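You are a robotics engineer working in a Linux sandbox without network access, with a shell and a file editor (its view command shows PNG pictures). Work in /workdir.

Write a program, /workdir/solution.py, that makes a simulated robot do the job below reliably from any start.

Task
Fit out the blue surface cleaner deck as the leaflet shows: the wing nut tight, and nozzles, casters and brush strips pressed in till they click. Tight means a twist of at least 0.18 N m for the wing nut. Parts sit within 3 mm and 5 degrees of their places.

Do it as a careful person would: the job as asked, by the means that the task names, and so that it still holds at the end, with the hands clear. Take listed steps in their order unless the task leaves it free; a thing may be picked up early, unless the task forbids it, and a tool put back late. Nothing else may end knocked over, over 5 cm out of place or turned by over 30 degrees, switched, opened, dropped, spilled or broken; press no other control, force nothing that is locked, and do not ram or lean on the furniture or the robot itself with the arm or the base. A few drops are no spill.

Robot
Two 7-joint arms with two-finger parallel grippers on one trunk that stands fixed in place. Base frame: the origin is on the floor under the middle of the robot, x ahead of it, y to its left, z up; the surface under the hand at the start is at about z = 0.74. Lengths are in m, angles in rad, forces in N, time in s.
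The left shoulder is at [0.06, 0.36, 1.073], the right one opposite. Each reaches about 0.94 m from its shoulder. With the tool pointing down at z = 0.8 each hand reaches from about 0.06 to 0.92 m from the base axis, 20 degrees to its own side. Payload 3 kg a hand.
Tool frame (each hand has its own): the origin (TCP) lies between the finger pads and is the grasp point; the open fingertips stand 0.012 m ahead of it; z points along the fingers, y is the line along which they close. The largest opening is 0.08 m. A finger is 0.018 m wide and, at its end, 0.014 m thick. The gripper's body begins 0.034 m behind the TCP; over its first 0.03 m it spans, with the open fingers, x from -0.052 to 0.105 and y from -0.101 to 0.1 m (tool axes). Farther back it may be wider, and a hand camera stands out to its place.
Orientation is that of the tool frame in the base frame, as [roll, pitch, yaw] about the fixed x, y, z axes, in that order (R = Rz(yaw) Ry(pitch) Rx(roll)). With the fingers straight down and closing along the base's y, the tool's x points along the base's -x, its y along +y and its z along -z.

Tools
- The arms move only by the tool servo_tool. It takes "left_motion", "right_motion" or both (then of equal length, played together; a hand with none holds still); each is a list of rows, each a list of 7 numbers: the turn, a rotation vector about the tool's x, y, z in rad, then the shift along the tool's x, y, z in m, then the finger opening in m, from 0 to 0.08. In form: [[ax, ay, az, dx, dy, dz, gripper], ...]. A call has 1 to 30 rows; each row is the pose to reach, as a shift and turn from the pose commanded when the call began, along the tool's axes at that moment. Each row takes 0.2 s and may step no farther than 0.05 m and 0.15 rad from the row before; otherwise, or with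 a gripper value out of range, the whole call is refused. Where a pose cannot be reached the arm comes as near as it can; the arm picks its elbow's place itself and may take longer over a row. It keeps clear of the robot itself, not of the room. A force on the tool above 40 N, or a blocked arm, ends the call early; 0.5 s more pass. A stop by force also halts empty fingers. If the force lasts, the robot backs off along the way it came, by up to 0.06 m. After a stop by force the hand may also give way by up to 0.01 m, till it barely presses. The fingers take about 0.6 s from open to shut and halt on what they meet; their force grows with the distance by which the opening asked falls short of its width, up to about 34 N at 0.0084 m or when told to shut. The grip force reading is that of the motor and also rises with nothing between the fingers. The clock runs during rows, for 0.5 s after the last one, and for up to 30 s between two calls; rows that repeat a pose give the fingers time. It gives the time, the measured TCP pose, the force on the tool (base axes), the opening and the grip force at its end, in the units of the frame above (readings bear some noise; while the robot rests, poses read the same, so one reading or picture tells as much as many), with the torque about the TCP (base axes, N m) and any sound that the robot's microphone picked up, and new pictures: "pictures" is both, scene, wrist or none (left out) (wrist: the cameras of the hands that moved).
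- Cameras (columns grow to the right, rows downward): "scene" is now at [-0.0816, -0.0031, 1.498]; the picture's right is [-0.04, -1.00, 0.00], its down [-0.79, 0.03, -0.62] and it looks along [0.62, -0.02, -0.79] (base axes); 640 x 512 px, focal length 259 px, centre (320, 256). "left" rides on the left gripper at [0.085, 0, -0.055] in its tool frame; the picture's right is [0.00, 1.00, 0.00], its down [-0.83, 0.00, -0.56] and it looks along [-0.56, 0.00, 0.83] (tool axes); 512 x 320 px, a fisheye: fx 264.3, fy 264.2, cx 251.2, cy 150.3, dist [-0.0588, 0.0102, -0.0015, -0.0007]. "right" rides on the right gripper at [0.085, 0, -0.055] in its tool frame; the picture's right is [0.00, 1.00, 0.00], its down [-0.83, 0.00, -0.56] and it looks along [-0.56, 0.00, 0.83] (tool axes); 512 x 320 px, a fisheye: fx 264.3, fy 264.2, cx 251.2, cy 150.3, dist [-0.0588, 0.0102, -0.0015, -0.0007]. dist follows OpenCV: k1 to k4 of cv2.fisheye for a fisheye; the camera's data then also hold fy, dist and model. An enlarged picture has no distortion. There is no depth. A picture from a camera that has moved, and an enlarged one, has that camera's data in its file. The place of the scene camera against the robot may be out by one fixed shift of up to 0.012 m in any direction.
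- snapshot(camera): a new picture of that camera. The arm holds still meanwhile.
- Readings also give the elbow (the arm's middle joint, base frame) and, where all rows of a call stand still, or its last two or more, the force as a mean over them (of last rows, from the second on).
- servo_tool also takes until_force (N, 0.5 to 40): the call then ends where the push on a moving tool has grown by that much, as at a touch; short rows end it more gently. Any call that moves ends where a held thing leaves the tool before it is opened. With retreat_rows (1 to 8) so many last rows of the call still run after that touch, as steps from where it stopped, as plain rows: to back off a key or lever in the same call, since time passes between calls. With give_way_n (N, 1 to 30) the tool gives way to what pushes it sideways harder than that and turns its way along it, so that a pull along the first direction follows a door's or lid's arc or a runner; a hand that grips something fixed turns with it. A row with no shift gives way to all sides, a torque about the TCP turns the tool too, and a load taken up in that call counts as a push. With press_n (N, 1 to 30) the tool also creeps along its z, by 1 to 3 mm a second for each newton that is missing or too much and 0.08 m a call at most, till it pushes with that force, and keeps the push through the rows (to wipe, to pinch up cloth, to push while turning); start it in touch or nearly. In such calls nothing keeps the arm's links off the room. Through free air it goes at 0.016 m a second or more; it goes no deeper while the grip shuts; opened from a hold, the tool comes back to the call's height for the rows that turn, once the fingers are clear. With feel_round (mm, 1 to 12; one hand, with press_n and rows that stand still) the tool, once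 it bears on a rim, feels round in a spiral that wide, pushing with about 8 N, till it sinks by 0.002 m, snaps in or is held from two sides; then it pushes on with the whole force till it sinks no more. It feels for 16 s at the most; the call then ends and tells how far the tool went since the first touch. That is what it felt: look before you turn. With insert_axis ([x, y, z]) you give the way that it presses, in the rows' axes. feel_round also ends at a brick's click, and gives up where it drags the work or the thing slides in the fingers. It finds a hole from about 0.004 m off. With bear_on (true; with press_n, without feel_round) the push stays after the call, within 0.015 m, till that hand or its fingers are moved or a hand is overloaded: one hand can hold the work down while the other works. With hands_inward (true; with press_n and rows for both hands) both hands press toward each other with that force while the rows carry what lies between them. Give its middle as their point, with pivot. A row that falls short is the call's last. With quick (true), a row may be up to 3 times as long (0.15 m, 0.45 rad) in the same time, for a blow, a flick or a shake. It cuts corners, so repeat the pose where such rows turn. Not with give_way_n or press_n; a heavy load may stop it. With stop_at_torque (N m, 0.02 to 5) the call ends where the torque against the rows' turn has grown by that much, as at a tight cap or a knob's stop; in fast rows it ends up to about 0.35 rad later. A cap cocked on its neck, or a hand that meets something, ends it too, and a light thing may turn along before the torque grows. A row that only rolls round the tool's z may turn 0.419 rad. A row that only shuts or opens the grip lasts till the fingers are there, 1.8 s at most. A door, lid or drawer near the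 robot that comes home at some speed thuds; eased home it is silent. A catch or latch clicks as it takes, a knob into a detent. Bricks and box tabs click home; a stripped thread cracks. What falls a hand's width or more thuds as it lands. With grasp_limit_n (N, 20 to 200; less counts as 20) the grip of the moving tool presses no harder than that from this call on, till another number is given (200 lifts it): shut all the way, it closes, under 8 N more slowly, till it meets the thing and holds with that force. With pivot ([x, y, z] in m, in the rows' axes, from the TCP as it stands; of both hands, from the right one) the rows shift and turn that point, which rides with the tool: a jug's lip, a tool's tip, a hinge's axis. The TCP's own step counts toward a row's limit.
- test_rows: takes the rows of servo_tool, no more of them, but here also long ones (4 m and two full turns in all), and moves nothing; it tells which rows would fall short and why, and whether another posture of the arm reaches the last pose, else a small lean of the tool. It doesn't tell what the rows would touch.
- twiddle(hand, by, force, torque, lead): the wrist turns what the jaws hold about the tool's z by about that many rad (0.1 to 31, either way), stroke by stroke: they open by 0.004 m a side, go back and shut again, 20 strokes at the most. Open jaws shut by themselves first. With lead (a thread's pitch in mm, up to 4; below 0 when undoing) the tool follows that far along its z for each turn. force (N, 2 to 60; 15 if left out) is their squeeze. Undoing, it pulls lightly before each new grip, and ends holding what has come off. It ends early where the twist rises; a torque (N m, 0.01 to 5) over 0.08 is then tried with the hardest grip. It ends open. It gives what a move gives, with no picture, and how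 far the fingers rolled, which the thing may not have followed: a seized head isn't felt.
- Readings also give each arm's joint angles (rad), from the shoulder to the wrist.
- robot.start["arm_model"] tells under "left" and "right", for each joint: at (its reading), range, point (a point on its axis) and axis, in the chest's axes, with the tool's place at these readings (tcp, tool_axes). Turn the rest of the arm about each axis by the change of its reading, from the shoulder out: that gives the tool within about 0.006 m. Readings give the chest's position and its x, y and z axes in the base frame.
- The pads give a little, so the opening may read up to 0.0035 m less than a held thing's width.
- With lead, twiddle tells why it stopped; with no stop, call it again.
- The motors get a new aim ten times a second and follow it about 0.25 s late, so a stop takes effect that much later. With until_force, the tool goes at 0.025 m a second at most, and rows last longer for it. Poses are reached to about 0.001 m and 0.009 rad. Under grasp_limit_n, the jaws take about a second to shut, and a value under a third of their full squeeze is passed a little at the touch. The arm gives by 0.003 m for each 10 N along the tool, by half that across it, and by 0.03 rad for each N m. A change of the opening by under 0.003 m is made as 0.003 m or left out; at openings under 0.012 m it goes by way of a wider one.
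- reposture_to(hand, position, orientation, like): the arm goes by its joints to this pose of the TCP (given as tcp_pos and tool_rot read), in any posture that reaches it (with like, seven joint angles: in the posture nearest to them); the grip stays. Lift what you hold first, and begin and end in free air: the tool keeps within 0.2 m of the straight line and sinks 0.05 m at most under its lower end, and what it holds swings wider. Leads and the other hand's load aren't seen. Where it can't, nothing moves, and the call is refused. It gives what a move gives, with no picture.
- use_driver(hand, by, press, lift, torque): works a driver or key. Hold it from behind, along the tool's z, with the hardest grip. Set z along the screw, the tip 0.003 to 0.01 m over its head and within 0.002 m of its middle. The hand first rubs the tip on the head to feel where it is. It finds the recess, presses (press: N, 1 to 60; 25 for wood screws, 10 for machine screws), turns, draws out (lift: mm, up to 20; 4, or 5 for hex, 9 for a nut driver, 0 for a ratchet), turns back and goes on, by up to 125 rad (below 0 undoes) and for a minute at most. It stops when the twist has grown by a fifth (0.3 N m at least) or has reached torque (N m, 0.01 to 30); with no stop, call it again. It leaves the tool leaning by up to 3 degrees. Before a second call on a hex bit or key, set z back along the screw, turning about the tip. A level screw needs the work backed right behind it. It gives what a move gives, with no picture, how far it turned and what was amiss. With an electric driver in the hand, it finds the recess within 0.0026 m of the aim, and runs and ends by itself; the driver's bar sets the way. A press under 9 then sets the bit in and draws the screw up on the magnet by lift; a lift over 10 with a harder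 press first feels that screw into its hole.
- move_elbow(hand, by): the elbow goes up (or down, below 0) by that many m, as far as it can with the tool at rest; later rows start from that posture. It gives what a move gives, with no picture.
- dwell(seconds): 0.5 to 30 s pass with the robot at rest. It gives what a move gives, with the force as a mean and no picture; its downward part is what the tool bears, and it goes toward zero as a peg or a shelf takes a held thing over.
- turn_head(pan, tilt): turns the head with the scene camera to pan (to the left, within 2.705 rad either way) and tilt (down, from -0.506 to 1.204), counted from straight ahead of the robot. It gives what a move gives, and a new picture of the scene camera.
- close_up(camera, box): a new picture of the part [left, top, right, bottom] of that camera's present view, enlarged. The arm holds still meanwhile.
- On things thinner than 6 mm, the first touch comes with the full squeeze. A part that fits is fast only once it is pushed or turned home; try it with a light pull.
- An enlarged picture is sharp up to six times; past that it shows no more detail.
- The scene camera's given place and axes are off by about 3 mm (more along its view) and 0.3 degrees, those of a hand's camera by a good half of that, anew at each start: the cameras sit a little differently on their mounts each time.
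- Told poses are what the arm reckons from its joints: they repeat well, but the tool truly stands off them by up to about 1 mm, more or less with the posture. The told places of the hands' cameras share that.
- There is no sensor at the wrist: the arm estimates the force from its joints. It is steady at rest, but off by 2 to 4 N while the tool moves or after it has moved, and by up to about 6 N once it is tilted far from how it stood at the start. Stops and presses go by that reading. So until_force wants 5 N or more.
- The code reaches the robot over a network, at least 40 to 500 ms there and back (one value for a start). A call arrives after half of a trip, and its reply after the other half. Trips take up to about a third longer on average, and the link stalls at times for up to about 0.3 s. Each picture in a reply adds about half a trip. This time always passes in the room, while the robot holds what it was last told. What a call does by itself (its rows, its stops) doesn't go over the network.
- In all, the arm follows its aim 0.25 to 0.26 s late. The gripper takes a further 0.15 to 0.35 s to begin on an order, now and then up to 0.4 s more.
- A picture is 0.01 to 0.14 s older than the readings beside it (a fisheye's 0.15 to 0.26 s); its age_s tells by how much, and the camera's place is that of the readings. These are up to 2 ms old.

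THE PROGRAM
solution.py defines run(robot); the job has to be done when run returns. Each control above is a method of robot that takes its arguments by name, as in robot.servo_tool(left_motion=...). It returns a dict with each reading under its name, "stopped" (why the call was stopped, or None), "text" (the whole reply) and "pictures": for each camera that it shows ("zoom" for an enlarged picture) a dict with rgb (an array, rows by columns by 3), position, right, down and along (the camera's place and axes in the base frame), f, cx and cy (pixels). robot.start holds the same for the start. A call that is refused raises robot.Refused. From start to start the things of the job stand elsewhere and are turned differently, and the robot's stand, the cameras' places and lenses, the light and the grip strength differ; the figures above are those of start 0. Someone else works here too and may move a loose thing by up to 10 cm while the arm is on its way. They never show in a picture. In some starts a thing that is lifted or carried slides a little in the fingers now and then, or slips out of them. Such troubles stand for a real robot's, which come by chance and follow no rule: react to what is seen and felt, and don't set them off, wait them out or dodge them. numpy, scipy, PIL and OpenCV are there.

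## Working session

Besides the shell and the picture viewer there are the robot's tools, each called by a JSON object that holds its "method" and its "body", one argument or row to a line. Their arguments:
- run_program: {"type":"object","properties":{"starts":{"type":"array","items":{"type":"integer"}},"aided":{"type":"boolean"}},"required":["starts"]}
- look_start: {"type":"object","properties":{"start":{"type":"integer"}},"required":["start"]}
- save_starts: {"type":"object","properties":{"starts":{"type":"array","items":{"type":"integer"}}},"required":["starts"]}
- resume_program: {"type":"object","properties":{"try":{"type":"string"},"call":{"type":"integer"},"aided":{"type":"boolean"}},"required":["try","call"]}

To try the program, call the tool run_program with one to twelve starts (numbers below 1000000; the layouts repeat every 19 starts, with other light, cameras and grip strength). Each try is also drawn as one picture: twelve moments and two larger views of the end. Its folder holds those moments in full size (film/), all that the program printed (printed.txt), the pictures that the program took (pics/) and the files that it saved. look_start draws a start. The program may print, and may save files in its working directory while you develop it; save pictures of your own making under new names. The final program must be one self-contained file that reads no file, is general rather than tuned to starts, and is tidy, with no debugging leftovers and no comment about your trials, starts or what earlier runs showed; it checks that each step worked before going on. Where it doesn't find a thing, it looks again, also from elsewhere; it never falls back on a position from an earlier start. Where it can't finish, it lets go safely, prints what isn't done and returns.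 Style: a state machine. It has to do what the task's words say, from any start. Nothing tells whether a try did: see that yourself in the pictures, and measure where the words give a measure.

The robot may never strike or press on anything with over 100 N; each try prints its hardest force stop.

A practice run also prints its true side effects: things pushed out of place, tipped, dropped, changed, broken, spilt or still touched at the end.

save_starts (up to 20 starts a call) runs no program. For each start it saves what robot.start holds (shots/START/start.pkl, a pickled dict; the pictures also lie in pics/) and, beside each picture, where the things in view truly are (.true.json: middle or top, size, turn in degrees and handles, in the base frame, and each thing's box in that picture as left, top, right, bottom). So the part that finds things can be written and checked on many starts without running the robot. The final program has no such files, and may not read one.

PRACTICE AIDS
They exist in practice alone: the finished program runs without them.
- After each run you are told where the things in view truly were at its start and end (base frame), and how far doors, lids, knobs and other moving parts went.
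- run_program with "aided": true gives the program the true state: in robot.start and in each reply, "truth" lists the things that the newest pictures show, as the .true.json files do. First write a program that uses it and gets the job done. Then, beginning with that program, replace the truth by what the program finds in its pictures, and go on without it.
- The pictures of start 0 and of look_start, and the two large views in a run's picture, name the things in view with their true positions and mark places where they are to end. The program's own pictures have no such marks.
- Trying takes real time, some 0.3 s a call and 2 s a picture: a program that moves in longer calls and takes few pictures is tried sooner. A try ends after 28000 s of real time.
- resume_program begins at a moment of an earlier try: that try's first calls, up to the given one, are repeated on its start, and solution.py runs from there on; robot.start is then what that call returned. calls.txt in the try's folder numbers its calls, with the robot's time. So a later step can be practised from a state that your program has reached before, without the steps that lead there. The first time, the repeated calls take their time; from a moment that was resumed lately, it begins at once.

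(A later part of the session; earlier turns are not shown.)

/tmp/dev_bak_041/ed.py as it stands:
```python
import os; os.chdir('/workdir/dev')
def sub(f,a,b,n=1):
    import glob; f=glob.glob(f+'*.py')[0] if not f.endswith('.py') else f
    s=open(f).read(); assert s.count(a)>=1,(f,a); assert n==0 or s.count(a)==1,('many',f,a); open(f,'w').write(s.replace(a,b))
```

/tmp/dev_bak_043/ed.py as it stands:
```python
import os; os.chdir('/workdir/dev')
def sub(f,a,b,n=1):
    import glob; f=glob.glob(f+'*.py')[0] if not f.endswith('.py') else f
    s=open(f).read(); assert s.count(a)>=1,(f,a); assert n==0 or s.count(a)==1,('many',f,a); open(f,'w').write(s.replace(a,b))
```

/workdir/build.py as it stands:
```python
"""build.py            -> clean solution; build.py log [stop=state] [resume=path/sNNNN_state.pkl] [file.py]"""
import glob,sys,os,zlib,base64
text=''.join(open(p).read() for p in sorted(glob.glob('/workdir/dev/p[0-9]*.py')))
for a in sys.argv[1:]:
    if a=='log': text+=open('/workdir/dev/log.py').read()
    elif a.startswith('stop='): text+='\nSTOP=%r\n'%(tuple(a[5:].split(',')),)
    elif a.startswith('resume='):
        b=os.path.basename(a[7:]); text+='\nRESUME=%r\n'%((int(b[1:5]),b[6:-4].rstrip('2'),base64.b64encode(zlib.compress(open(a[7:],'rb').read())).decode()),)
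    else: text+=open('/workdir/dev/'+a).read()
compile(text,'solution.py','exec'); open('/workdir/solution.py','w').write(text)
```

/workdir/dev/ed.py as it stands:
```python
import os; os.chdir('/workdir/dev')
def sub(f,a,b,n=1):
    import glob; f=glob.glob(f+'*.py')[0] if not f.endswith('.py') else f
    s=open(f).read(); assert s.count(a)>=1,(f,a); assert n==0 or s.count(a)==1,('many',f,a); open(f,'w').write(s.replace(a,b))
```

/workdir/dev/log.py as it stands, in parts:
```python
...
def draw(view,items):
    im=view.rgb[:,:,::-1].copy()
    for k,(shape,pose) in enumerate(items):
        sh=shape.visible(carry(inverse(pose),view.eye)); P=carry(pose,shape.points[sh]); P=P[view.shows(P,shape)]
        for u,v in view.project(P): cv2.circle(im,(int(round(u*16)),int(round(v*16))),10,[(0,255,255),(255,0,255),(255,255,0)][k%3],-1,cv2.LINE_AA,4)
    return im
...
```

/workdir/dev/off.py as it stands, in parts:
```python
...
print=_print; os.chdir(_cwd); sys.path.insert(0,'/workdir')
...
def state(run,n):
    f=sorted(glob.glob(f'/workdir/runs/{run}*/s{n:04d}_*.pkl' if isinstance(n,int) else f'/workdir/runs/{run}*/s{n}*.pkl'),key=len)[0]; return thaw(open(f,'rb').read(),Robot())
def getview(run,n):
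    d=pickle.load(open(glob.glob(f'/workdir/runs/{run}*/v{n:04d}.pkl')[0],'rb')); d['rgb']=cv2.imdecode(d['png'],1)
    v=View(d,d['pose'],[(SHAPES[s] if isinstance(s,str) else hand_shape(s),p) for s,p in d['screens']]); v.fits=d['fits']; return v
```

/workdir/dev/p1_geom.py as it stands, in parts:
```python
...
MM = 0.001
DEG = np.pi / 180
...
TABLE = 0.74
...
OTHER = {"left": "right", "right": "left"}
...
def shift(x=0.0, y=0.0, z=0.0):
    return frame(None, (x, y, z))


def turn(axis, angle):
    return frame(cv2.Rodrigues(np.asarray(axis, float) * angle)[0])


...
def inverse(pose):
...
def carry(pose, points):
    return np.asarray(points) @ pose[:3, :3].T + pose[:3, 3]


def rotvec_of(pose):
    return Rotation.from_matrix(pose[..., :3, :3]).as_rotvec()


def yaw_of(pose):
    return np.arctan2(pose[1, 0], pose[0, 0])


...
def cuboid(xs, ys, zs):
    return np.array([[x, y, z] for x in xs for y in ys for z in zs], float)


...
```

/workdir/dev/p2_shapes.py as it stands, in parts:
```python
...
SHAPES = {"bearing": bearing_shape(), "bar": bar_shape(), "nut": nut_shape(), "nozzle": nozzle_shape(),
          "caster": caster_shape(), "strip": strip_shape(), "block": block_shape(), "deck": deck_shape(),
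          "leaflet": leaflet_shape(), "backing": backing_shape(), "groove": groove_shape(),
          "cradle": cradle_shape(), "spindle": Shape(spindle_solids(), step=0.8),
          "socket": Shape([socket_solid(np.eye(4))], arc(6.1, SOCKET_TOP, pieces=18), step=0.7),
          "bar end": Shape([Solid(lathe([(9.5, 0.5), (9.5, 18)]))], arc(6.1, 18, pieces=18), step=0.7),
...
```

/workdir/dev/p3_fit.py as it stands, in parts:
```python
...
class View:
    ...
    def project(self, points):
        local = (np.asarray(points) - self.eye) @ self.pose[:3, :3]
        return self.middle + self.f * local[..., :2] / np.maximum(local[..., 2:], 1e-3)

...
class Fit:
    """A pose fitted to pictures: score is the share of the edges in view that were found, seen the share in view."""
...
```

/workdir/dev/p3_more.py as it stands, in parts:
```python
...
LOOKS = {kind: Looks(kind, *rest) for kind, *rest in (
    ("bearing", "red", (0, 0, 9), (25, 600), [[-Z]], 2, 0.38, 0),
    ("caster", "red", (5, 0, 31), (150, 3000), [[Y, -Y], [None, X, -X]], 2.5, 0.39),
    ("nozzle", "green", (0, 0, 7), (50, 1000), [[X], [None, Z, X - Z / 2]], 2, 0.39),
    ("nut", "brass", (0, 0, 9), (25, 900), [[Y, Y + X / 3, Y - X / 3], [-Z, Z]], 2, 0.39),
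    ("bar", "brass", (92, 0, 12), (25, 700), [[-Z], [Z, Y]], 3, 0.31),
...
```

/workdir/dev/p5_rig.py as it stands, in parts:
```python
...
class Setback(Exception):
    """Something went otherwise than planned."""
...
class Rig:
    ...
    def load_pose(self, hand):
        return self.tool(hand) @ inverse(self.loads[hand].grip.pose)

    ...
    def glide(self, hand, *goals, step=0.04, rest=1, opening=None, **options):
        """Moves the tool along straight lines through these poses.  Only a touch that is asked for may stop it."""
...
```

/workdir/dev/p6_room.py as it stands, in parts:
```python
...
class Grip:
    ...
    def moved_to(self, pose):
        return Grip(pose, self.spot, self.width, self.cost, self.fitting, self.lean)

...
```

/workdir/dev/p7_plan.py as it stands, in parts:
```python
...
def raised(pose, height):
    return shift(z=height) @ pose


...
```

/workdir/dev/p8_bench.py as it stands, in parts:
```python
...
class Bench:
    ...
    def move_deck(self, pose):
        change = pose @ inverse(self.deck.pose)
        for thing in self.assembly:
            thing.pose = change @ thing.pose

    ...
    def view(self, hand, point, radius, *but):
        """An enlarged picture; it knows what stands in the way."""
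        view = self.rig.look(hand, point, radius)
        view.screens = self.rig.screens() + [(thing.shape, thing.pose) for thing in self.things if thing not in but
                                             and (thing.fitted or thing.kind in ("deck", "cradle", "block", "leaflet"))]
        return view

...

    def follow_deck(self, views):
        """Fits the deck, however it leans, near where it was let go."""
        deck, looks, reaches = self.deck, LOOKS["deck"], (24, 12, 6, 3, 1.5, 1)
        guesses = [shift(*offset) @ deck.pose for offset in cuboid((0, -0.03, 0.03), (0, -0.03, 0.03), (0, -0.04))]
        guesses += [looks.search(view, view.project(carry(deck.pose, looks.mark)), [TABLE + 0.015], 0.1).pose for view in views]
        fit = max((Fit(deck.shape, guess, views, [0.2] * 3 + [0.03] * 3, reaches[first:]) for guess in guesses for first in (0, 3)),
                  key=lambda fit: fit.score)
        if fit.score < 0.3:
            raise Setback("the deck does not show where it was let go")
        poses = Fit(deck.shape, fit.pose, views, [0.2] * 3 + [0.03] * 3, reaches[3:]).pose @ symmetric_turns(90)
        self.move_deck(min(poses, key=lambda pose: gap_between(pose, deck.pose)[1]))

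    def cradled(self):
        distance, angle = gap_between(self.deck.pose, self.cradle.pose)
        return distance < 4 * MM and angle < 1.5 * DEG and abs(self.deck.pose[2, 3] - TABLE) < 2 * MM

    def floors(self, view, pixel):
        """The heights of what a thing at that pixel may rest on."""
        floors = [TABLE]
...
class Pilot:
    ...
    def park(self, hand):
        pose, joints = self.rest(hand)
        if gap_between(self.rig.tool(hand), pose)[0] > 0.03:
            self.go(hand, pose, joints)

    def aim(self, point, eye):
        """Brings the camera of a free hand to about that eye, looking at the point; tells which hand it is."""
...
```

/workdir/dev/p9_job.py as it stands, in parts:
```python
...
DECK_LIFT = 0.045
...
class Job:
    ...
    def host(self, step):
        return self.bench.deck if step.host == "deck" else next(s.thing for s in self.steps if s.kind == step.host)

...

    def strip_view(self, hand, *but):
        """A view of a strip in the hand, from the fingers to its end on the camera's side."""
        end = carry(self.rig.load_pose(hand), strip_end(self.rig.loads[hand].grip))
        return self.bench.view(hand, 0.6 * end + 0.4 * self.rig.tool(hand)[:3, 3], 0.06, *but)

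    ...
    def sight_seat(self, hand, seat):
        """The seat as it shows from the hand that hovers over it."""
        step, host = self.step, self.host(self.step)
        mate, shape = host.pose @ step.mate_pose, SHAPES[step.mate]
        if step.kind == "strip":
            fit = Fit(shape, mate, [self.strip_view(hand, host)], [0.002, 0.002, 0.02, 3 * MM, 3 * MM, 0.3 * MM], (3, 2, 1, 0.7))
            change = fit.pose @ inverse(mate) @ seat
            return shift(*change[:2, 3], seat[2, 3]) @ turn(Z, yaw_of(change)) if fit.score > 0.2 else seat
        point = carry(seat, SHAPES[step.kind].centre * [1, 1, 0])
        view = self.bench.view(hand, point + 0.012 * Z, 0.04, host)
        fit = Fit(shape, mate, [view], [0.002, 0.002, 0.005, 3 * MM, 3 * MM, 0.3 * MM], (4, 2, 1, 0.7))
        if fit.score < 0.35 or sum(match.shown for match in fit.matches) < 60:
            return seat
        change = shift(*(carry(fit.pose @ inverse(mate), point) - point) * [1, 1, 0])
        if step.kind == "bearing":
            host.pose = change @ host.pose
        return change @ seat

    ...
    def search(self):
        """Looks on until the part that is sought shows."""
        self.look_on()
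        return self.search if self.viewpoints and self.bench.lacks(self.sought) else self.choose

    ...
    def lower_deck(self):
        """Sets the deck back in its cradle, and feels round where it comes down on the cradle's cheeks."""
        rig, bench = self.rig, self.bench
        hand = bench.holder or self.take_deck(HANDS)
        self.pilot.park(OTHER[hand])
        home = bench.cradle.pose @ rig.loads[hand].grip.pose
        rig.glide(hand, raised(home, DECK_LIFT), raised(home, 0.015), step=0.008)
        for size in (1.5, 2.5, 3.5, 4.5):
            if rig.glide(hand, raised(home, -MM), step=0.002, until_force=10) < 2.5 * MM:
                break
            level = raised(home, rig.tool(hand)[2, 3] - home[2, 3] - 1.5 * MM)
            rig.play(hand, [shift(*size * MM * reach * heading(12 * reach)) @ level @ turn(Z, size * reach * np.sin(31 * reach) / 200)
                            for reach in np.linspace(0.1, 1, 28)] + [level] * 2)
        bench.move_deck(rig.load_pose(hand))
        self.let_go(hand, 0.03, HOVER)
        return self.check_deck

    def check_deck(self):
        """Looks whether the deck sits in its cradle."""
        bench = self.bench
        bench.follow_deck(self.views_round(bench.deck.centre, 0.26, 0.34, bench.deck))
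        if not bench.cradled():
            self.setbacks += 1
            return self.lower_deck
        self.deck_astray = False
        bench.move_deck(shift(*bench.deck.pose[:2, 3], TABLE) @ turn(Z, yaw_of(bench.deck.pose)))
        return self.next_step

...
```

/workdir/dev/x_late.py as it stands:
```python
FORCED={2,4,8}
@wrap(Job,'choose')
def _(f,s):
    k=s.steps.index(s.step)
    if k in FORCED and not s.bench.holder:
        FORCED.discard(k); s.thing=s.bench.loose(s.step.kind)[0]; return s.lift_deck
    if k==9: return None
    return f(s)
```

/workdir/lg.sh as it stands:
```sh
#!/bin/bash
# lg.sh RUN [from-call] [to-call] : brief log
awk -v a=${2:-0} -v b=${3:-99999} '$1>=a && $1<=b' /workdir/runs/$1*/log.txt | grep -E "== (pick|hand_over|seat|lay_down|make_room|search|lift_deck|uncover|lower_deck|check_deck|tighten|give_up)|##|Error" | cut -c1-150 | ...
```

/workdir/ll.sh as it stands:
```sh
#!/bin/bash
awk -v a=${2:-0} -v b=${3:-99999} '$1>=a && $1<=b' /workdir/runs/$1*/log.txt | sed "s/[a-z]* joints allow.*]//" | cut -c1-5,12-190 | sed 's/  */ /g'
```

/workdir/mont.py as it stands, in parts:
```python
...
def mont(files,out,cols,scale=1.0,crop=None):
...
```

View /workdir/v/a.png

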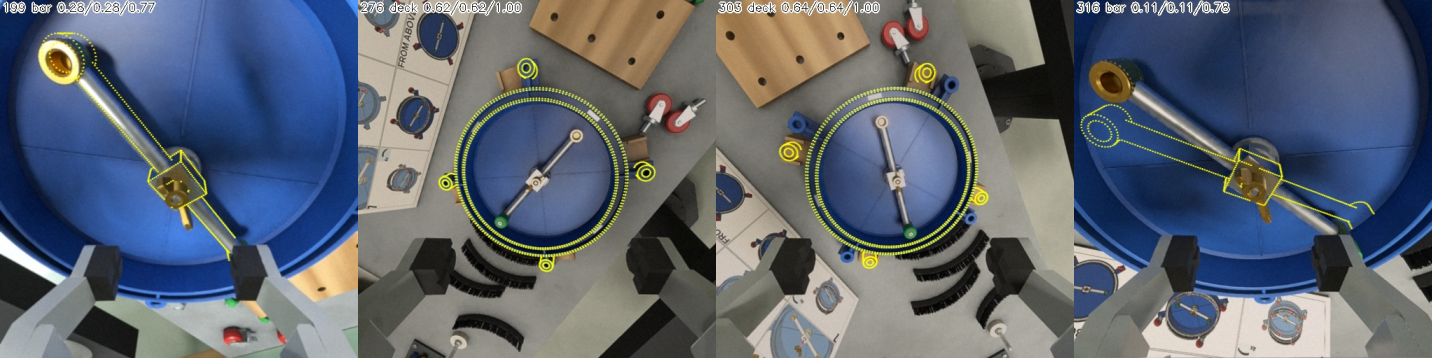

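```bash
cd /workdir; cat dev/off.py; sed -n 92,151p dev/p2_shapes.py; sed -n 100,177p dev/p3_fit.py
```

```text
import glob,os,sys,pickle,time
_cwd=os.getcwd(); os.makedirs('/tmp/off',exist_ok=True); os.chdir('/tmp/off')
for _f in sorted(glob.glob('/workdir/dev/p[0-9]*.py')): exec(compile(open(_f).read(),_f,'exec'))
_src=open('/workdir/dev/log.py').read()
exec(_src[:_src.index('@wrap(Fit')]); exec(_src[_src.index('class P('):_src.index('STATES=')])
print=_print; os.chdir(_cwd); sys.path.insert(0,'/workdir')
from mont import mont
class Robot:
    class Refused(Exception): pass
def state(run,n):
    f=sorted(glob.glob(f'/workdir/runs/{run}*/s{n:04d}_*.pkl' if isinstance(n,int) else f'/workdir/runs/{run}*/s{n}*.pkl'),key=len)[0]; return thaw(open(f,'rb').read(),Robot())
def getview(run,n):
    d=pickle.load(open(glob.glob(f'/workdir/runs/{run}*/v{n:04d}.pkl')[0],'rb')); d['rgb']=cv2.imdecode(d['png'],1)
    v=View(d,d['pose'],[(SHAPES[s] if isinstance(s,str) else hand_shape(s),p) for s,p in d['screens']]); v.fits=d['fits']; return v
def groove_shape():
    """The rim with its groove, which ribs divide into one quarter for each strip."""
    ribs = [edge for lug in LUGS for side in (-1, 1)
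            for edge in moved(lug, line((123.6, 1.5 * side, RIM - 2), (132.2, 1.5 * side, RIM - 2), Z, side * Y))]
    return Shape([Solid(lathe([(136, 42), (136, DECK_FLOOR)]), drawn=False)], rim_lines() + ribs * 6, step=2)


def socket_solid(pose):
    return Solid(carry(pose, lathe([(12, 43), (12, SOCKET_TOP)])))


def spindle_solids():
    return [Solid(lathe([(19, DECK_FLOOR), (19, 51), (18, 52)])),
            Solid(lathe([(7.5, 51), (7.5, 59.7), (6.2, 61)])),
            Solid(np.vstack([cuboid((-6, 6), (-4.2, 4.2), (60, 75.8)), cuboid((-4.8, 4.8), (-3, 3), (77,))])),
            Solid(lathe([(3, 76), (3, 87.6), (2, 89)], 24))]


def deck_shape():
    """The origin is on the bench under the spindle; x is the long side of the spindle's key."""
    lugs = [lug @ shift(SOCKET_RADIUS) for lug in LUGS]
    lines = rim_lines() + [edge for lug in lugs for edge in moved(lug, arc(6.1, SOCKET_TOP, pieces=18))]
    solids = [socket_solid(lug) for lug in lugs]
    solids.append(Solid(lathe([(136, 42), (136, DECK_FLOOR)], 72), painted=True, drawn=False))
    for a in np.arange(36) * 10 * DEG:
        wall = [r * heading(a + d) + z * Z for r in (119, 136.8) for d in (0, 10 * DEG) for z in (42, RIM)]
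        solids.append(Solid(wall, drawn=False))
    solids += [Solid(carry(lug, cuboid((135, 155), (-3, 3), (42, 63))), drawn=False) for lug in LUGS]
    return Shape(solids, lines, step=4, spacing=4, bulk=solids + spindle_solids())


def cradle_shape():
    """The cross and the four posts on which the deck rests, with the deck's shade."""
    solids = [Solid(carry(lug, cuboid(*box)), drawn=False) for lug in LUGS
              for box in (((123, 177), (-18, 18), (0, 42)), ((0, 180), (-21, 21), (0, 4)))]
    return Shape(solids + [Solid(lathe([(142, 0), (142, 0.5)]), drawn=False, hides=False)], spacing=4, bulk=solids)


BLOCK_HOLES = [(x, y) for x in (-30, 30) for y in (-68, 0, 68)]


def block_shape():
    holes = [edge for x, y in BLOCK_HOLES for edge in moved(shift(x, y), arc(5.3, 22, dark=(-1, 0), pieces=12))]
    return Shape([Solid(cuboid((-60, 60), (-100, 100), (0, 22)), painted=True)], holes, step=4, spacing=4)


def leaflet_shape():
    """The origin is the middle of the panel's foot; it leans back along x."""
    panel = Solid(plate([(0, 2), (3, 0), (152, 263), (149, 265)], (-210, 210)), painted=True)
    prop = Solid(plate([(0, 0), (190, 0), (95, 160)], (-210, 210)), drawn=False, hides=False)
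    return Shape([panel], step=8, spacing=8, bulk=[panel, prop])


SHAPES = {"bearing": bearing_shape(), "bar": bar_shape(), "nut": nut_shape(), "nozzle": nozzle_shape(),
          "caster": caster_shape(), "strip": strip_shape(), "block": block_shape(), "deck": deck_shape(),
          "leaflet": leaflet_shape(), "backing": backing_shape(), "groove": groove_shape(),
          "cradle": cradle_shape(), "spindle": Shape(spindle_solids(), step=0.8),
          "socket": Shape([socket_solid(np.eye(4))], arc(6.1, SOCKET_TOP, pieces=18), step=0.7),
          "bar end": Shape([Solid(lathe([(9.5, 0.5), (9.5, 18)]))], arc(6.1, 18, pieces=18), step=0.7),
          "clutter": Shape([Solid(lathe([(25, 0), (25, 70)]))], step=8, spacing=4)}
    pixels = pixels.astype(np.float32)
    return cv2.remap(image, pixels[..., 0], pixels[..., 1], cv2.INTER_LINEAR, borderMode=cv2.BORDER_REPLICATE)


class Match:
    """The picture's edges next to the edges of a shape at a pose."""

    def __init__(self, shape, pose, view, reach):
        shown = shape.visible(carry(inverse(pose), view.eye))
        self.whole = shape.weight[shown].sum()
        shown = shown[view.shows(carry(pose, shape.points[shown]), shape)]
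        self.view, self.local, self.shown = view, shape.points[shown], shape.weight[shown].sum()
        scale = view.scale(carry(pose, shape.centre))
        points = carry(pose, self.local)
        pixels = view.project(points)
        along, dark = (view.project(points + way[shown] @ pose[:3, :3].T * 1e-4) - pixels
                       for way in (shape.along, shape.dark))
        self.share = shape.weight[shown] * np.minimum(norm(along) / 1e-4 / scale, 1)
        along = unit(along)
        self.across = along[:, ::-1] * [1, -1]
        self.span = max(reach * scale, 2.0)
        self.edge, self.clear = pixels, np.zeros(len(pixels))
        if len(pixels):
            self.search(pixels, along, np.sign(np.sum(dark * self.across, axis=1)))

    def search(self, pixels, along, dark_side):
        steps = np.linspace(-1, 1, 21) * self.span
        probes = pixels[:, None] + steps[None, :, None] * self.across[:, None]
        dx, dy = (sample(s, probes) for s in self.view.slope(self.span / 7))
        square, aslant = (dx * d[:, 0, None, None] + dy * d[:, 1, None, None] for d in (self.across, along))
        square, aslant = norm(square) * (square.sum(axis=2) * dark_side[:, None] <= 0), norm(aslant)
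        rise = square[:, 1:-1]
        peak = (rise >= square[:, :-2]) & (rise > square[:, 2:]) & (rise > 9) & (rise > 1.6 * aslant[:, 1:-1])
        merit = peak * rise / (rise + 40) * np.exp(-0.5 * (steps[1:-1] / (0.6 * self.span)) ** 2)
        rows, best = np.arange(len(pixels)), merit.argmax(axis=1) + 1
        before, at, after = (square[rows, best + k] for k in (-1, 0, 1))
        between = np.clip(0.5 * (before - after) / np.minimum(before - 2 * at + after, -1e-6), -0.5, 0.5)
        self.edge = pixels + (steps[best] + between * (steps[1] - steps[0]))[:, None] * self.across
        self.clear = (merit.max(axis=1) > 0) * at / (at + 20)

    def misses(self, pose):
        return np.sum((self.edge - self.view.project(carry(pose, self.local))) * self.across, axis=1)

    def equations(self, pose, centre):
        """Normal equations for a small turn about the centre and a shift."""
        points, rot = carry(pose, self.local), self.view.pose[:3, :3]
        local = (points - self.view.eye) @ rot
        depth = local[:, 2:]
        pull = np.hstack([self.across, -np.sum(self.across * local[:, :2], axis=1, keepdims=True) / depth])
        pull = pull * self.view.f / depth @ rot.T
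        rows, miss = np.hstack([np.cross(points - centre, pull), pull]), self.misses(pose)
        weight = self.share * self.clear / (1 + (miss / (0.3 * self.span)) ** 2) ** 2 / (0.5 * self.span) ** 2
        return rows.T @ (rows * weight[:, None]), rows.T @ (miss * weight)


class Fit:
    """A pose fitted to pictures: score is the share of the edges in view that were found, seen the share in view."""

    def __init__(self, shape, guess, views, leeway, reaches, axes=None):
        """leeway: how far the guess may be out, as three turns and three shifts along these axes."""
        basis = np.kron(np.eye(2), np.eye(3) if axes is None else axes[:3, :3])
        stiffness = basis @ np.diag(1 / np.square(leeway)) @ basis.T
        pose, home = guess, carry(guess, shape.centre)
        for reach in reaches:
            matches = [Match(shape, pose, view, reach * MM) for view in views]
            for _ in range(3):
                centre = carry(pose, shape.centre)
                lhs = stiffness.copy()
                rhs = -stiffness @ np.concatenate([rotvec_of(pose @ inverse(guess)), centre - home])
                for match in matches:
                    a, b = match.equations(pose, centre)
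                    lhs, rhs = lhs + a, rhs + b
                step = np.linalg.solve(lhs, rhs)
                pose = shift(*step[3:]) @ turn_about(centre, step[:3]) @ pose
        found = sum((m.share * (m.clear > 0) * (np.abs(m.misses(pose)) < 0.45 * m.span)).sum() for m in matches)
        self.pose, self.matches = pose, matches
        self.score = found / max(sum(m.share.sum() for m in matches), 1e-6)
        self.seen = sum(m.shown for m in matches) / max(sum(m.whole for m in matches), 1e-6)
```

```bash
cd /workdir/dev; cat > e1.py <<'EOF'
from ed import *
s=open('p8_bench.py').read()
a=s.index('    def follow_deck(self, views):'); b=s.index('    def cradled(self):')
s=s[:a]+'''    def follow_deck(self, views):
        """Fits the deck, however it leans and is turned, near where it was let go: first its rim, then its lugs."""
        deck, looks = self.deck, LOOKS["deck"]

        def best(guesses, *reaches):
            fits = (Fit(deck.shape, guess, views, [0.2] * 3 + [0.03] * 3, (*reaches, 3, 1.5, 1)) for guess in guesses)
            return max(fits, key=lambda fit: fit.score)

        guesses = [shift(*offset) @ deck.pose for offset in cuboid((0, -0.03, 0.03), (0, -0.03, 0.03), (0, -0.04))]
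        guesses += [looks.search(view, view.project(carry(deck.pose, looks.mark)), [TABLE + 0.015], 0.1).pose for view in views]
        pose = best(guesses + [best(guesses, 24, 12, 6).pose]).pose
        pose = pose @ turn(Z, yaw_of(inverse(pose) @ deck.pose))
        fit = best(pose @ turn(Z, yaw * DEG) for yaw in np.arange(-45, 45, 1.5))
        if fit.score < 0.3:
            raise Setback("the deck does not show where it was let go")
        self.move_deck(fit.pose)

'''+s[b:]
open('p8_bench.py','w').write(s)
sub('p9', '''        bench.move_deck(shift(*bench.deck.pose[:2, 3], TABLE) @ turn(Z, yaw_of(bench.deck.pose)))
''', '''        bench.move_deck(bench.cradle.pose)
''')
sub('p9', '''            host.pose = change @ host.pose
''', '''            host.pose = self.bench.cradle.pose = change @ host.pose
''')
EOF
python e1.py; rm e1.py; cat > /tmp/t.py <<'EOF'
exec(open('/workdir/dev/off.py').read())
ims=[]
for run,st,vs in (('046_start3','0294_check',(299,301,303)),('046_start3','0262_check',(267,269,276)),('046_start3','0108_check',None),('045_start16','0158_check',None),('045_start16','0189_check',None),('045_start16','0293_check',None)):
    j=state(run,st); n=int(st[:4])
    if vs is None: vs=[k for k in sorted(int(f[-8:-4]) for f in glob.glob(f'/workdir/runs/{run}/v*.pkl')) if k>n][:3]
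    V=[getview(run,k) for k in vs]; t=time.time(); j.bench.follow_deck(V); d=inverse(j.bench.cradle.pose)@j.bench.deck.pose
    print(run,vs,(d[:3,3]/MM).round(1),(rotvec_of(d)/DEG).round(1),j.bench.cradled(),round(time.time()-t))
    ims.append(cv2.resize(draw(V[2],[(SHAPES['deck'],j.bench.deck.pose)]),(512,320)))
mont(ims,'/workdir/v/a.png',3,.9)
EOF
python /tmp/t.py
```

```text
046_start3 (299, 301, 303) [ 0.5 -1.  -0.3] [ -0.1  -0.2 -14.8] False 12
046_start3 (267, 269, 276) [ 1.2 -0.1  7.8] [ -0.1   0.5 -10.7] False 12
046_start3 [113, 115, 122] [-1.   2.4 -0.7] [ 0.3  0.2 -0.1] True 12
045_start16 [163, 165, 171] [-2.9 53.9  6.5] [  1.1   0.7 -16. ] False 11
045_start16 [194, 196, 198] [-0.9 -0.3 -0.2] [-0.5  0.1  0.3] True 11
045_start16 [298, 300, 306] [1.1 0.8 1. ] [-0.9  0.   0.3] True 12
```

View /workdir/v/a.png

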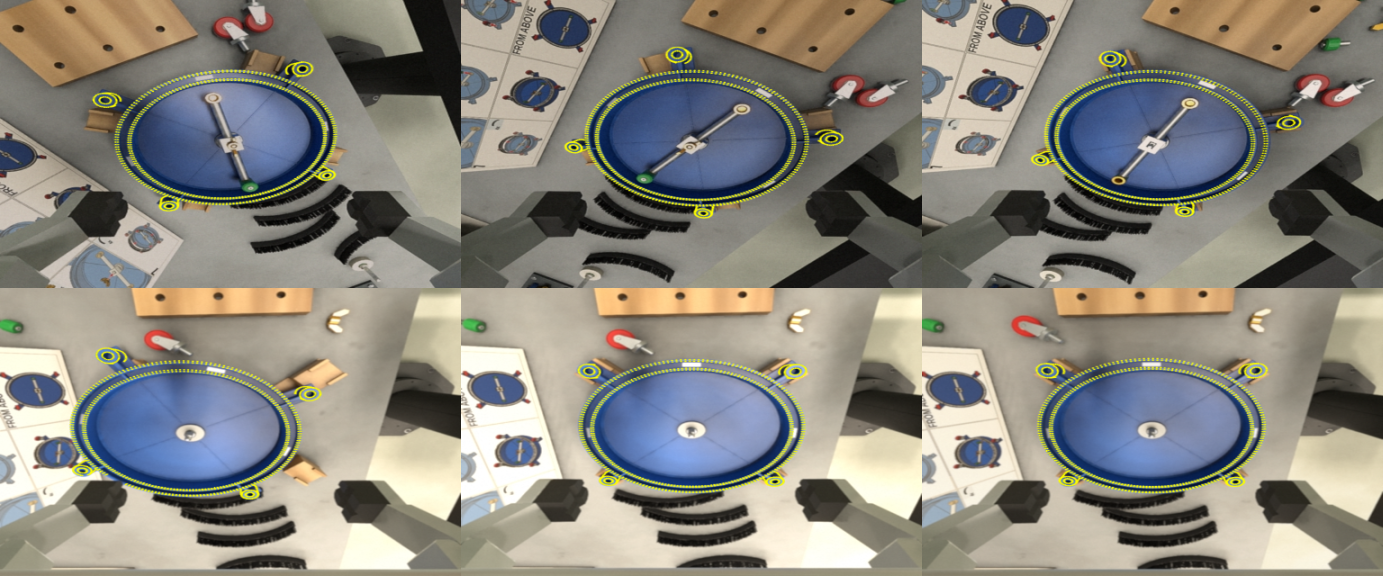

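```bash
cd /workdir/dev; python - <<'EOF'
from ed import *
sub('p8','distance < 4 * MM and angle < 1.5 * DEG and abs(self.deck.pose[2, 3] - TABLE) < 2 * MM','distance < 6 * MM and angle < 2 * DEG and abs(self.deck.pose[2, 3] - TABLE) < 2.2 * MM')
EOF
cd ..; python build.py log resume=runs/043_start3/s0089_choose.pkl x_late.py
```

```text
(no output)
```

{"method": "resume_program", "body": {
  "try": "043_start3",
  "call": 89
}}

```text
start 3: the program ran to its end; ended at 950 s after 313 calls; force stops 1, the hardest at 40 N; side effects: none; picture: runs/047_start3/film.png
truly, at the start (base frame, m): ball bearing middle [0.733, -0.293, 0.744], turned -24.0 degrees; spray bar middle [0.58, -0.495, 0.749], turned 0.0 degrees; wing nut middle [0.453, -0.435, 0.747], turned 105.0 degrees; cleaner nozzle middle [0.475, -0.378, 0.75], turned -148.0 degrees; cleaner nozzle middle [0.502, -0.449, 0.75], turned 41.0 degrees; stem caster middle [0.456, -0.296, 0.753], turned -1.0 degrees; stem caster middle [0.411, -0.316, 0.753], turned 157.0 degrees; stem caster middle [0.381, -0.425, 0.753], turned -135.0 degrees; stem caster middle [0.495, -0.558, 0.753], turned 154.0 degrees; brush strip middle [0.557, 0.061, 0.758], turned -4.0 degrees; brush strip middle [0.544, 0.131, 0.758], turned 1.0 degrees; brush strip middle [0.59, 0.203, 0.758], turned 6.0 degrees; brush strip middle [0.483, 0.307, 0.758], turned -163.0 degrees; parts block middle [0.595, -0.375, 0.751], turned -90.0 degrees; cleaner deck middle [0.565, -0.12, 0.79], turned -90.0 degrees; new piston middle [0.53, 0.415, 0.772], turned -90.0 degrees
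truly, at the end (base frame, m): ball bearing middle [0.563, -0.12, 0.796], turned -48.0 degrees; spray bar middle [0.563, -0.12, 0.81], turned 45.0 degrees; wing nut middle [0.563, -0.119, 0.827], turned 78.0 degrees; cleaner nozzle middle [0.628, -0.055, 0.82], turned 121.0 degrees; cleaner nozzle middle [0.502, -0.449, 0.75], turned 41.0 degrees; stem caster middle [0.456, -0.296, 0.753], turned -1.0 degrees; stem caster middle [0.411, -0.316, 0.753], turned 157.0 degrees; stem caster middle [0.425, -0.504, 0.753], turned -143.0 degrees; stem caster middle [0.495, -0.558, 0.753], turned 154.0 degrees; brush strip middle [0.557, 0.061, 0.758], turned -4.0 degrees; brush strip middle [0.544, 0.131, 0.758], turned 1.0 degrees; brush strip middle [0.59, 0.203, 0.758], turned 6.0 degrees; brush strip middle [0.483, 0.307, 0.758], turned -163.0 degrees; pressure knob middle [0.59, 0.58, 0.825], turned -90.0 degrees; scrap tray middle [0.56, 0.78, 0.753], turned -90.0 degrees
nut fitted
nozzle fitted
lower_deck: the deck has slipped out of the right hand
lower_deck: the deck has slipped out of the right hand
lower_deck: the fingers did not get hold of the deck
lower_deck: the fingers did not get hold of the deck
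lower_deck: the deck has slipped out of the right hand
lower_deck: the deck has slipped out of the right hand
lower_deck: the fingers did not get hold of the deck
not done: nut, nozzle, caster, caster, caster, caster, strip, strip, strip, strip
```

```bash
cd /workdir; ./lg.sh 047_start3 | sed -n 12,30p;  ./ll.sh 047_start3 242 302 | cut -c1-150 | grep -v -E "aim \[|repos|view [0-9]* $" | head -52; grep -E "view.* (deck)" runs/047_start3/log.txt | cut -c1-120 | head
```

```text
 232 374 == seat nozzle left tilt 15 cost 0.5 at [0.564, -0.028, 0.835] spot [0.0, 0.0, 7.0] w 21 
 244 390 ## nozzle fitted
 244 390 == lift_deck
 251 406 == uncover
 251 456 == lower_deck
 263 532 == check_deck
 277 555 == lower_deck
 290 587 ## lower_deck: the deck has slipped out of the right hand
 290 587 == check_deck
 299 605 == lower_deck
 306 615 ## lower_deck: the deck has slipped out of the right hand
 306 615 == check_deck
 316 633 == lower_deck
 323 642 ## lower_deck: the fingers did not get hold of the deck
 323 642 == check_deck
 333 659 == lower_deck
 342 671 ## lower_deck: the fingers did not get hold of the deck
 342 671 == check_deck
 351 688 == lower_deck
 242 servo l dt 1.5 [0.5747, -0.0313, 0.8705] F [-0.3, 0.0, -1.6] Tz -0.14 w 0.0308 j7 0.513 
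 243 servo l dt 1.2 [0.5761, -0.0301, 0.8796] F [0.3, 0.3, -2.3] Tz -0.24 w 0.0308 j7 0.508 
 244 view 244 nozzle 0.88/0.88/1.00 [ 0.566 -0.028 0.821]
 244 == tick_off
 244 ## nozzle fitted
 244 == next_step
 244 == lift_deck
 245 servo l dt 4.2 [0.5651, -0.1206, 0.8931] F [1.0, 0.0, -0.1] Tz -0.06 w 0.0308 j7 -0.447 
 246 servo l dt 1.6 [0.5659, -0.1192, 0.8547] F [0.4, 0.3, 0.6] Tz 0.02 w 0.0308 j7 -0.415 
 247 servo l {'until_force': 10} dt 1.7 [0.565, -0.1185, 0.8336] F [-0.4, 0.9, 0.4] Tz 0.06 w 0.0308 j7 -0.407 
 248 servo l dt 1.3 [0.5651, -0.1187, 0.8335] F [0.4, -0.4, -0.7] Tz 0.51 w 0.0147 j7 -0.391 
 248 - deck [ 0.565 -0.12 0.806]
 249 servo l {'until_force': 35} dt 2.6 [0.5652, -0.1182, 0.8784] F [1.6, -0.2, -17.9] Tz -0.16 w 0.0141 j7 -0.428 
 250 servo l dt 6.6 [0.5643, 0.1136, 0.8772] F [0.2, -0.6, -16.6] Tz -0.07 w 0.0141 j7 -0.705 
 251 servo l dt 1.1 [0.5654, 0.1215, 0.8791] F [0.3, -0.4, -19.0] Tz -0.05 w 0.0141 j7 -0.738 
 251 == uncover
 251 == lower_deck
 252 servo l dt 36.6 [0.5649, -0.1099, 0.8776] F [0.1, -1.5, -17.8] Tz -0.14 w 0.0136 j7 -0.419 
 253 servo l dt 1.9 [0.5652, -0.1195, 0.849] F [1.2, -0.2, -16.6] Tz 0.1 w 0.0136 j7 -0.394 
 254 servo l {'until_force': 10} dt 2.0 [0.5653, -0.1192, 0.8419] F [0.2, -1.0, -13.7] Tz 0.08 w 0.0136 j7 -0.391 stopped in row 7 (left hand): the fo
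 255 servo l dt 6.6 [0.5649, -0.1187, 0.8422] F [0.9, -1.2, -11.8] Tz -0.07 w 0.0136 j7 -0.398 
 256 servo l {'until_force': 10} dt 1.4 [0.5644, -0.1185, 0.8425] F [-0.7, -0.8, -13.0] Tz -0.06 w 0.0136 j7 -0.398 stopped in row 4 (left hand): the 
 257 servo l dt 6.6 [0.566, -0.1194, 0.843] F [0.9, -1.7, -9.2] Tz 0.15 w 0.0136 j7 -0.401 
 258 servo l {'until_force': 10} dt 1.5 [0.5655, -0.1187, 0.8429] F [-0.1, 0.4, -12.0] Tz 0.09 w 0.0136 j7 -0.405 stopped in row 4 (left hand): the fo
 259 servo l dt 6.6 [0.5651, -0.1191, 0.8435] F [-0.2, -2.3, -9.0] Tz 0.09 w 0.0136 j7 -0.393 
 260 servo l {'until_force': 10} dt 1.2 [0.5652, -0.1186, 0.8434] F [-0.7, -1.0, -14.0] Tz 0.14 w 0.0136 j7 -0.394 stopped in row 3 (left hand): the f
 261 servo l dt 6.7 [0.5649, -0.1192, 0.8414] F [0.5, 0.3, -19.0] Tz -0.03 w 0.0136 j7 -0.405 
 262 servo l dt 1.2 [0.5655, -0.1199, 0.8426] F [0.1, -0.7, 0.6] Tz 0.07 w 0.0297 j7 -0.415 
 263 servo l dt 1.7 [0.5649, -0.1194, 0.9018] F [0.9, 0.3, -0.9] Tz 0.0 w 0.0297 j7 -0.443 
 263 == check_deck
 264 servo l dt 1.7 [0.565, -0.1191, 0.9799] F [-2.1, -2.7, -1.7] Tz -0.03 w 0.0297 j7 -0.482 
 266 servo l dt 1.0 [0.5643, -0.0702, 1.0772] F [0.6, -1.7, 0.0] Tz 0.0 w 0.0297 j7 -0.696 
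 267 servo l dt 1.5 [0.5644, -0.0696, 1.0776] F [1.2, -0.9, -0.2] Tz -0.06 w 0.0799 j7 -0.696 
 269 servo l dt 3.7 [0.5138, -0.1216, 1.077] F [-0.1, 1.0, -1.7] Tz 0.09 w 0.0799 j7 0.782 
 273 servo l dt 1.8 [0.299, 0.6801, 1.08] F [1.3, -0.6, 0.0] Tz 0.09 w 0.0799 j7 -0.925 
 275 servo r dt 1.8 [0.5434, -0.1799, 1.0779] F [0.0, 1.7, -0.9] Tz -0.14 w 0.0176 j7 -1.475 
 276 servo r dt 1.9 [0.5441, -0.1806, 1.0772] F [0.9, 2.4, -0.9] Tz -0.14 w 0.0799 j7 -1.475 
 277 view 277 deck 0.55/0.55/1.00 [ 0.566 -0.121 0.809]
 277 == lower_deck
 279 servo r dt 1.5 [0.5671, -0.1197, 0.8969] F [0.2, 1.2, -0.7] Tz 0.03 w 0.0799 j7 -0.93 
 280 servo r dt 1.6 [0.5671, -0.1198, 0.8582] F [1.3, 0.6, -1.4] Tz 0.03 w 0.031 j7 -0.937 
 281 servo r {'until_force': 10} dt 1.7 [0.5665, -0.1203, 0.8365] F [0.4, 2.2, -2.0] Tz 0.15 w 0.031 j7 -0.922 
 282 servo r dt 1.3 [0.5655, -0.1202, 0.8366] F [-2.2, 0.9, -1.1] Tz 0.5 w 0.0141 j7 -0.93 
 282 - deck [ 0.566 -0.121 0.809]
 283 servo r {'until_force': 35} dt 2.6 [0.5668, -0.121, 0.8814] F [1.1, 1.6, -18.9] Tz -0.02 w 0.0136 j7 -0.929 
 284 servo r dt 2.6 [0.5631, -0.1194, 0.8484] F [-0.2, 2.0, -18.0] Tz 0.15 w 0.0136 j7 -1.152 
 285 servo r {'until_force': 10} dt 1.9 [0.5638, -0.1198, 0.8447] F [-0.4, 1.2, -13.4] Tz 0.14 w 0.0136 j7 -1.161 stopped in row 6 (right hand): the f
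 286 servo r dt 6.7 [0.5642, -0.12, 0.845] F [0.5, -1.2, -9.5] Tz 0.14 w 0.0136 j7 -1.162 
 287 servo r {'until_force': 10} dt 1.2 [0.5636, -0.1196, 0.8451] F [-2.3, 0.4, -12.6] Tz 0.08 w 0.0136 j7 -1.162 stopped in row 3 (right hand): the f
 288 servo r dt 6.7 [0.5651, -0.1204, 0.8455] F [0.1, 0.2, -11.0] Tz 0.04 w 0.0134 j7 -1.157 
 289 servo r {'until_force': 10} dt 1.1 [0.564, -0.1197, 0.8455] F [-2.0, 1.8, -14.9] Tz 0.07 w 0.0134 j7 -1.157 stopped in row 3 (right hand): the fo
 290 servo r dt 1.3 [0.5645, -0.1192, 0.8444] F [-0.3, 1.9, -0.4] Tz 0.05 w 0.0 j7 -1.15 stopped in row 4 (right hand): the held thing left the tool; 
 128   179      view 128 deck 0.57/0.57/0.99 [ 0.567 -0.119  0.805]
 277   555      view 277 deck 0.55/0.55/1.00 [ 0.566 -0.121  0.809]
 299   605      view 299 deck 0.53/0.53/0.99 [ 0.562 -0.12   0.81 ]
 316   633      view 316 deck 0.46/0.46/0.98 [ 0.548 -0.118  0.814]
 333   659      view 333 deck 0.49/0.49/1.00 [ 0.548 -0.117  0.809]
 351   688      view 351 deck 0.56/0.56/0.99 [ 0.548 -0.121  0.803]
 367   725      view 367 deck 0.49/0.49/0.99 [ 0.566 -0.12   0.815]
 382   752      view 382 deck 0.49/0.49/0.97 [ 0.558 -0.117  0.815]
 399   781      view 399 deck 0.48/0.48/0.99 [ 0.563 -0.119  0.815]
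```

```bash
cd /workdir/dev; python - <<'EOF'
from ed import *
sub('p9','''        self.pilot.park(OTHER[hand])
        home = bench.cradle.pose @ rig.loads[hand].grip.pose
''','''        self.pilot.park(OTHER[hand])
        rig.glide(hand, raised(bench.cradle.pose @ rig.loads[hand].grip.pose, DECK_LIFT), step=0.008)
        self.sight_deck(hand)
        home = bench.cradle.pose @ rig.loads[hand].grip.pose
''')
sub('p9','''    def strip_view(self, hand, *but):''','''    def sight_deck(self, hand):
        """Looks with the other hand whether the deck has turned between the pads."""
        bench, load, pose, other = self.bench, self.rig.loads[hand], self.rig.load_pose(hand), OTHER[hand]
        bench.move_deck(pose)
        if self.pilot.aim(bench.deck.centre, bench.deck.centre + [0, 0.27 * self.rig.arms[other].side, 0.22]):
            bench.follow_deck([bench.view(other, bench.deck.centre, 0.22)])
            self.pilot.park(other)
        yaw = yaw_of(inverse(pose) @ bench.deck.pose)
        if abs(yaw) > DEG:
            load.grip = load.grip.moved_to(turn(Z, -yaw) @ load.grip.pose)

    def strip_view(self, hand, *but):''')
EOF
cd ..; sed -i 's/FORCED={2,4,8}/FORCED={4,8}/' dev/x_late.py; ls runs/047_start3/s02[0-5]*; 
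```

```text
runs/047_start3/s0203_choose.pkl
runs/047_start3/s0203_next_step.pkl
runs/047_start3/s0203_pick.pkl
runs/047_start3/s0203_tick_off.pkl
runs/047_start3/s0214_hand_over.pkl
runs/047_start3/s0214_route.pkl
runs/047_start3/s0232_route.pkl
runs/047_start3/s0232_seat.pkl
runs/047_start3/s0244_lift_deck.pkl
runs/047_start3/s0244_next_step.pkl
runs/047_start3/s0244_tick_off.pkl
runs/047_start3/s0251_lower_deck.pkl
runs/047_start3/s0251_uncover.pkl
```

```bash
cd /workdir; python build.py log resume=runs/043_start3/s0089_choose.pkl x_late.py
```

```text
(no output)
```

{"method": "resume_program", "body": {
  "try": "043_start3",
  "call": 89
}}

```text
start 3: the program ran to its end; ended at 1815 s after 685 calls; force stops 1, the hardest at 42 N; side effects: none; picture: runs/048_start3/film.png
truly, at the start (base frame, m): ball bearing middle [0.733, -0.293, 0.744], turned -24.0 degrees; spray bar middle [0.58, -0.495, 0.749], turned 0.0 degrees; wing nut middle [0.453, -0.435, 0.747], turned 105.0 degrees; cleaner nozzle middle [0.475, -0.378, 0.75], turned -148.0 degrees; cleaner nozzle middle [0.502, -0.449, 0.75], turned 41.0 degrees; stem caster middle [0.456, -0.296, 0.753], turned -1.0 degrees; stem caster middle [0.411, -0.316, 0.753], turned 157.0 degrees; stem caster middle [0.381, -0.425, 0.753], turned -135.0 degrees; stem caster middle [0.495, -0.558, 0.753], turned 154.0 degrees; brush strip middle [0.557, 0.061, 0.758], turned -4.0 degrees; brush strip middle [0.544, 0.131, 0.758], turned 1.0 degrees; brush strip middle [0.59, 0.203, 0.758], turned 6.0 degrees; brush strip middle [0.483, 0.307, 0.758], turned -163.0 degrees; parts block middle [0.595, -0.375, 0.751], turned -90.0 degrees; cleaner deck middle [0.565, -0.12, 0.79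], turned -90.0 degrees; new piston middle [0.53, 0.415, 0.772], turned -90.0 degrees
truly, at the end (base frame, m): ball bearing middle [0.565, -0.12, 0.796], turned -3.0 degrees; spray bar middle [0.565, -0.12, 0.81], turned 90.0 degrees; wing nut middle [0.565, -0.12, 0.827], turned 46.0 degrees; cleaner nozzle middle [0.565, -0.212, 0.82], turned -43.0 degrees; cleaner nozzle middle [0.566, -0.028, 0.82], turned 124.0 degrees; stem caster middle [0.448, -0.007, 0.82], turned -90.0 degrees; stem caster middle [0.447, -0.242, 0.82], turned -90.0 degrees; stem caster middle [0.683, -0.008, 0.82], turned -90.0 degrees; stem caster middle [0.682, -0.242, 0.82], turned -90.0 degrees; brush strip middle [0.557, 0.061, 0.758], turned -4.0 degrees; brush strip middle [0.544, 0.131, 0.758], turned 1.0 degrees; brush strip middle [0.59, 0.203, 0.758], turned 6.0 degrees; brush strip middle [0.483, 0.307, 0.758], turned -163.0 degrees; cleaner deck middle [0.565, -0.12, 0.79], turned -90.0 degrees; parts block middle [0.595, -0.375, 0.751], turned -90.0 degrees; leaflet middle [0.878, -0.098, 0.873], turned -87.0 degrees
nut fitted
pick: the nozzle is not where it was
nozzle fitted
nut fitted
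nozzle fitted
caster fitted
caster fitted
caster fitted
lower_deck: the deck has slipped out of the left hand
lower_deck: the deck has slipped out of the right hand
lower_deck: the deck has slipped out of the right hand
lower_deck: the deck has slipped out of the right hand
lower_deck: the deck has slipped out of the right hand
nut fitted
caster fitted
```

```bash
cd /workdir; ./lg.sh 048_start3 | grep -v -E "== (pick|seat|hand_over|search)";  grep -E "view.* (deck)" runs/048_start3/log.txt | cut -c1-120 | head -20; grep -E "stopped.*(40|force above|overload)" runs/04[678]*/log.txt | cut -c1-220
```

```text
 130 70 == tighten
 172 139 ## nut fitted
 179 166 ## pick: the nozzle is not where it was
 195 235 == make_room
 203 249 == lay_down
 254 332 ## nozzle fitted
 254 332 == lift_deck
 261 349 == uncover
 261 397 == lower_deck
 281 493 == check_deck
 294 515 == lower_deck
 318 588 == check_deck
 327 606 == tighten
 340 624 ## nut fitted
 340 641 == make_room
 349 654 == lay_down
 404 740 ## nozzle fitted
 447 824 ## caster fitted
 492 904 ## caster fitted
 535 989 ## caster fitted
 535 989 == lift_deck
 545 1009 == uncover
 545 1067 == lower_deck
 554 1132 ## lower_deck: the deck has slipped out of the left hand
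 554 1132 == check_deck
 567 1157 == lower_deck
 575 1170 ## lower_deck: the deck has slipped out of the right hand
 575 1170 == check_deck
 585 1187 == lower_deck
 606 1260 ## lower_deck: the deck has slipped out of the right hand
 606 1260 == check_deck
 616 1280 == lower_deck
 622 1290 ## lower_deck: the deck has slipped out of the right hand
 622 1290 == check_deck
 632 1308 == lower_deck
 655 1400 ## lower_deck: the deck has slipped out of the right hand
 655 1400 == check_deck
 664 1422 == lower_deck
 687 1523 == check_deck
 697 1544 == tighten
 710 1565 ## nut fitted
 710 1583 == make_room
 720 1598 == lay_down
 774 1694 ## caster fitted
 267   445      view 267 deck 0.70/0.70/0.71 [ 0.563 -0.122  0.851]
 294   515      view 294 deck 0.55/0.55/1.00 [ 0.566 -0.123  0.814]
 304   539      view 304 deck 0.53/0.53/0.70 [ 0.566 -0.12   0.85 ]
 327   606      view 327 deck 0.72/0.72/1.00 [ 0.565 -0.121  0.805]
 551  1120      view 551 deck 0.46/0.46/0.74 [ 0.564 -0.121  0.85 ]
 567  1157      view 567 deck 0.61/0.61/0.95 [ 0.568 -0.121  0.814]
 585  1187      view 585 deck 0.64/0.64/0.98 [ 0.566 -0.13   0.811]
 595  1212      view 595 deck 0.44/0.44/0.74 [ 0.565 -0.12   0.85 ]
 616  1280      view 616 deck 0.58/0.58/0.94 [ 0.567 -0.12   0.809]
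 632  1308      view 632 deck 0.67/0.67/0.99 [ 0.567 -0.122  0.805]
 644  1334      view 644 deck 0.47/0.47/0.75 [ 0.565 -0.121  0.851]
 664  1422      view 664 deck 0.68/0.68/0.97 [ 0.571 -0.126  0.814]
 674  1457      view 674 deck 0.47/0.47/0.74 [ 0.565 -0.12   0.852]
 697  1544      view 697 deck 0.71/0.71/0.93 [ 0.565 -0.12   0.806]
runs/046_start3/log.txt: 395   927        servo l {'press_n': 30} dt 1.7 [0.5652, -0.2147, 0.8316] F [0.6, -0.1, 0.6] Tz 0.06 w 0.0198 j7 -0.021 stopped in row 6 (left hand): the force on the tool passed its limit at 40 
runs/047_start3/log.txt: 306   615        servo r  dt 1.1 [0.5616, -0.1199, 0.888] F [-0.1, 2.1, -0.2] Tz 0.17 w 0.0 j7 -0.665 stopped in row 2 (right hand): the force on the tool passed its limit at 40 N (the readings a
```

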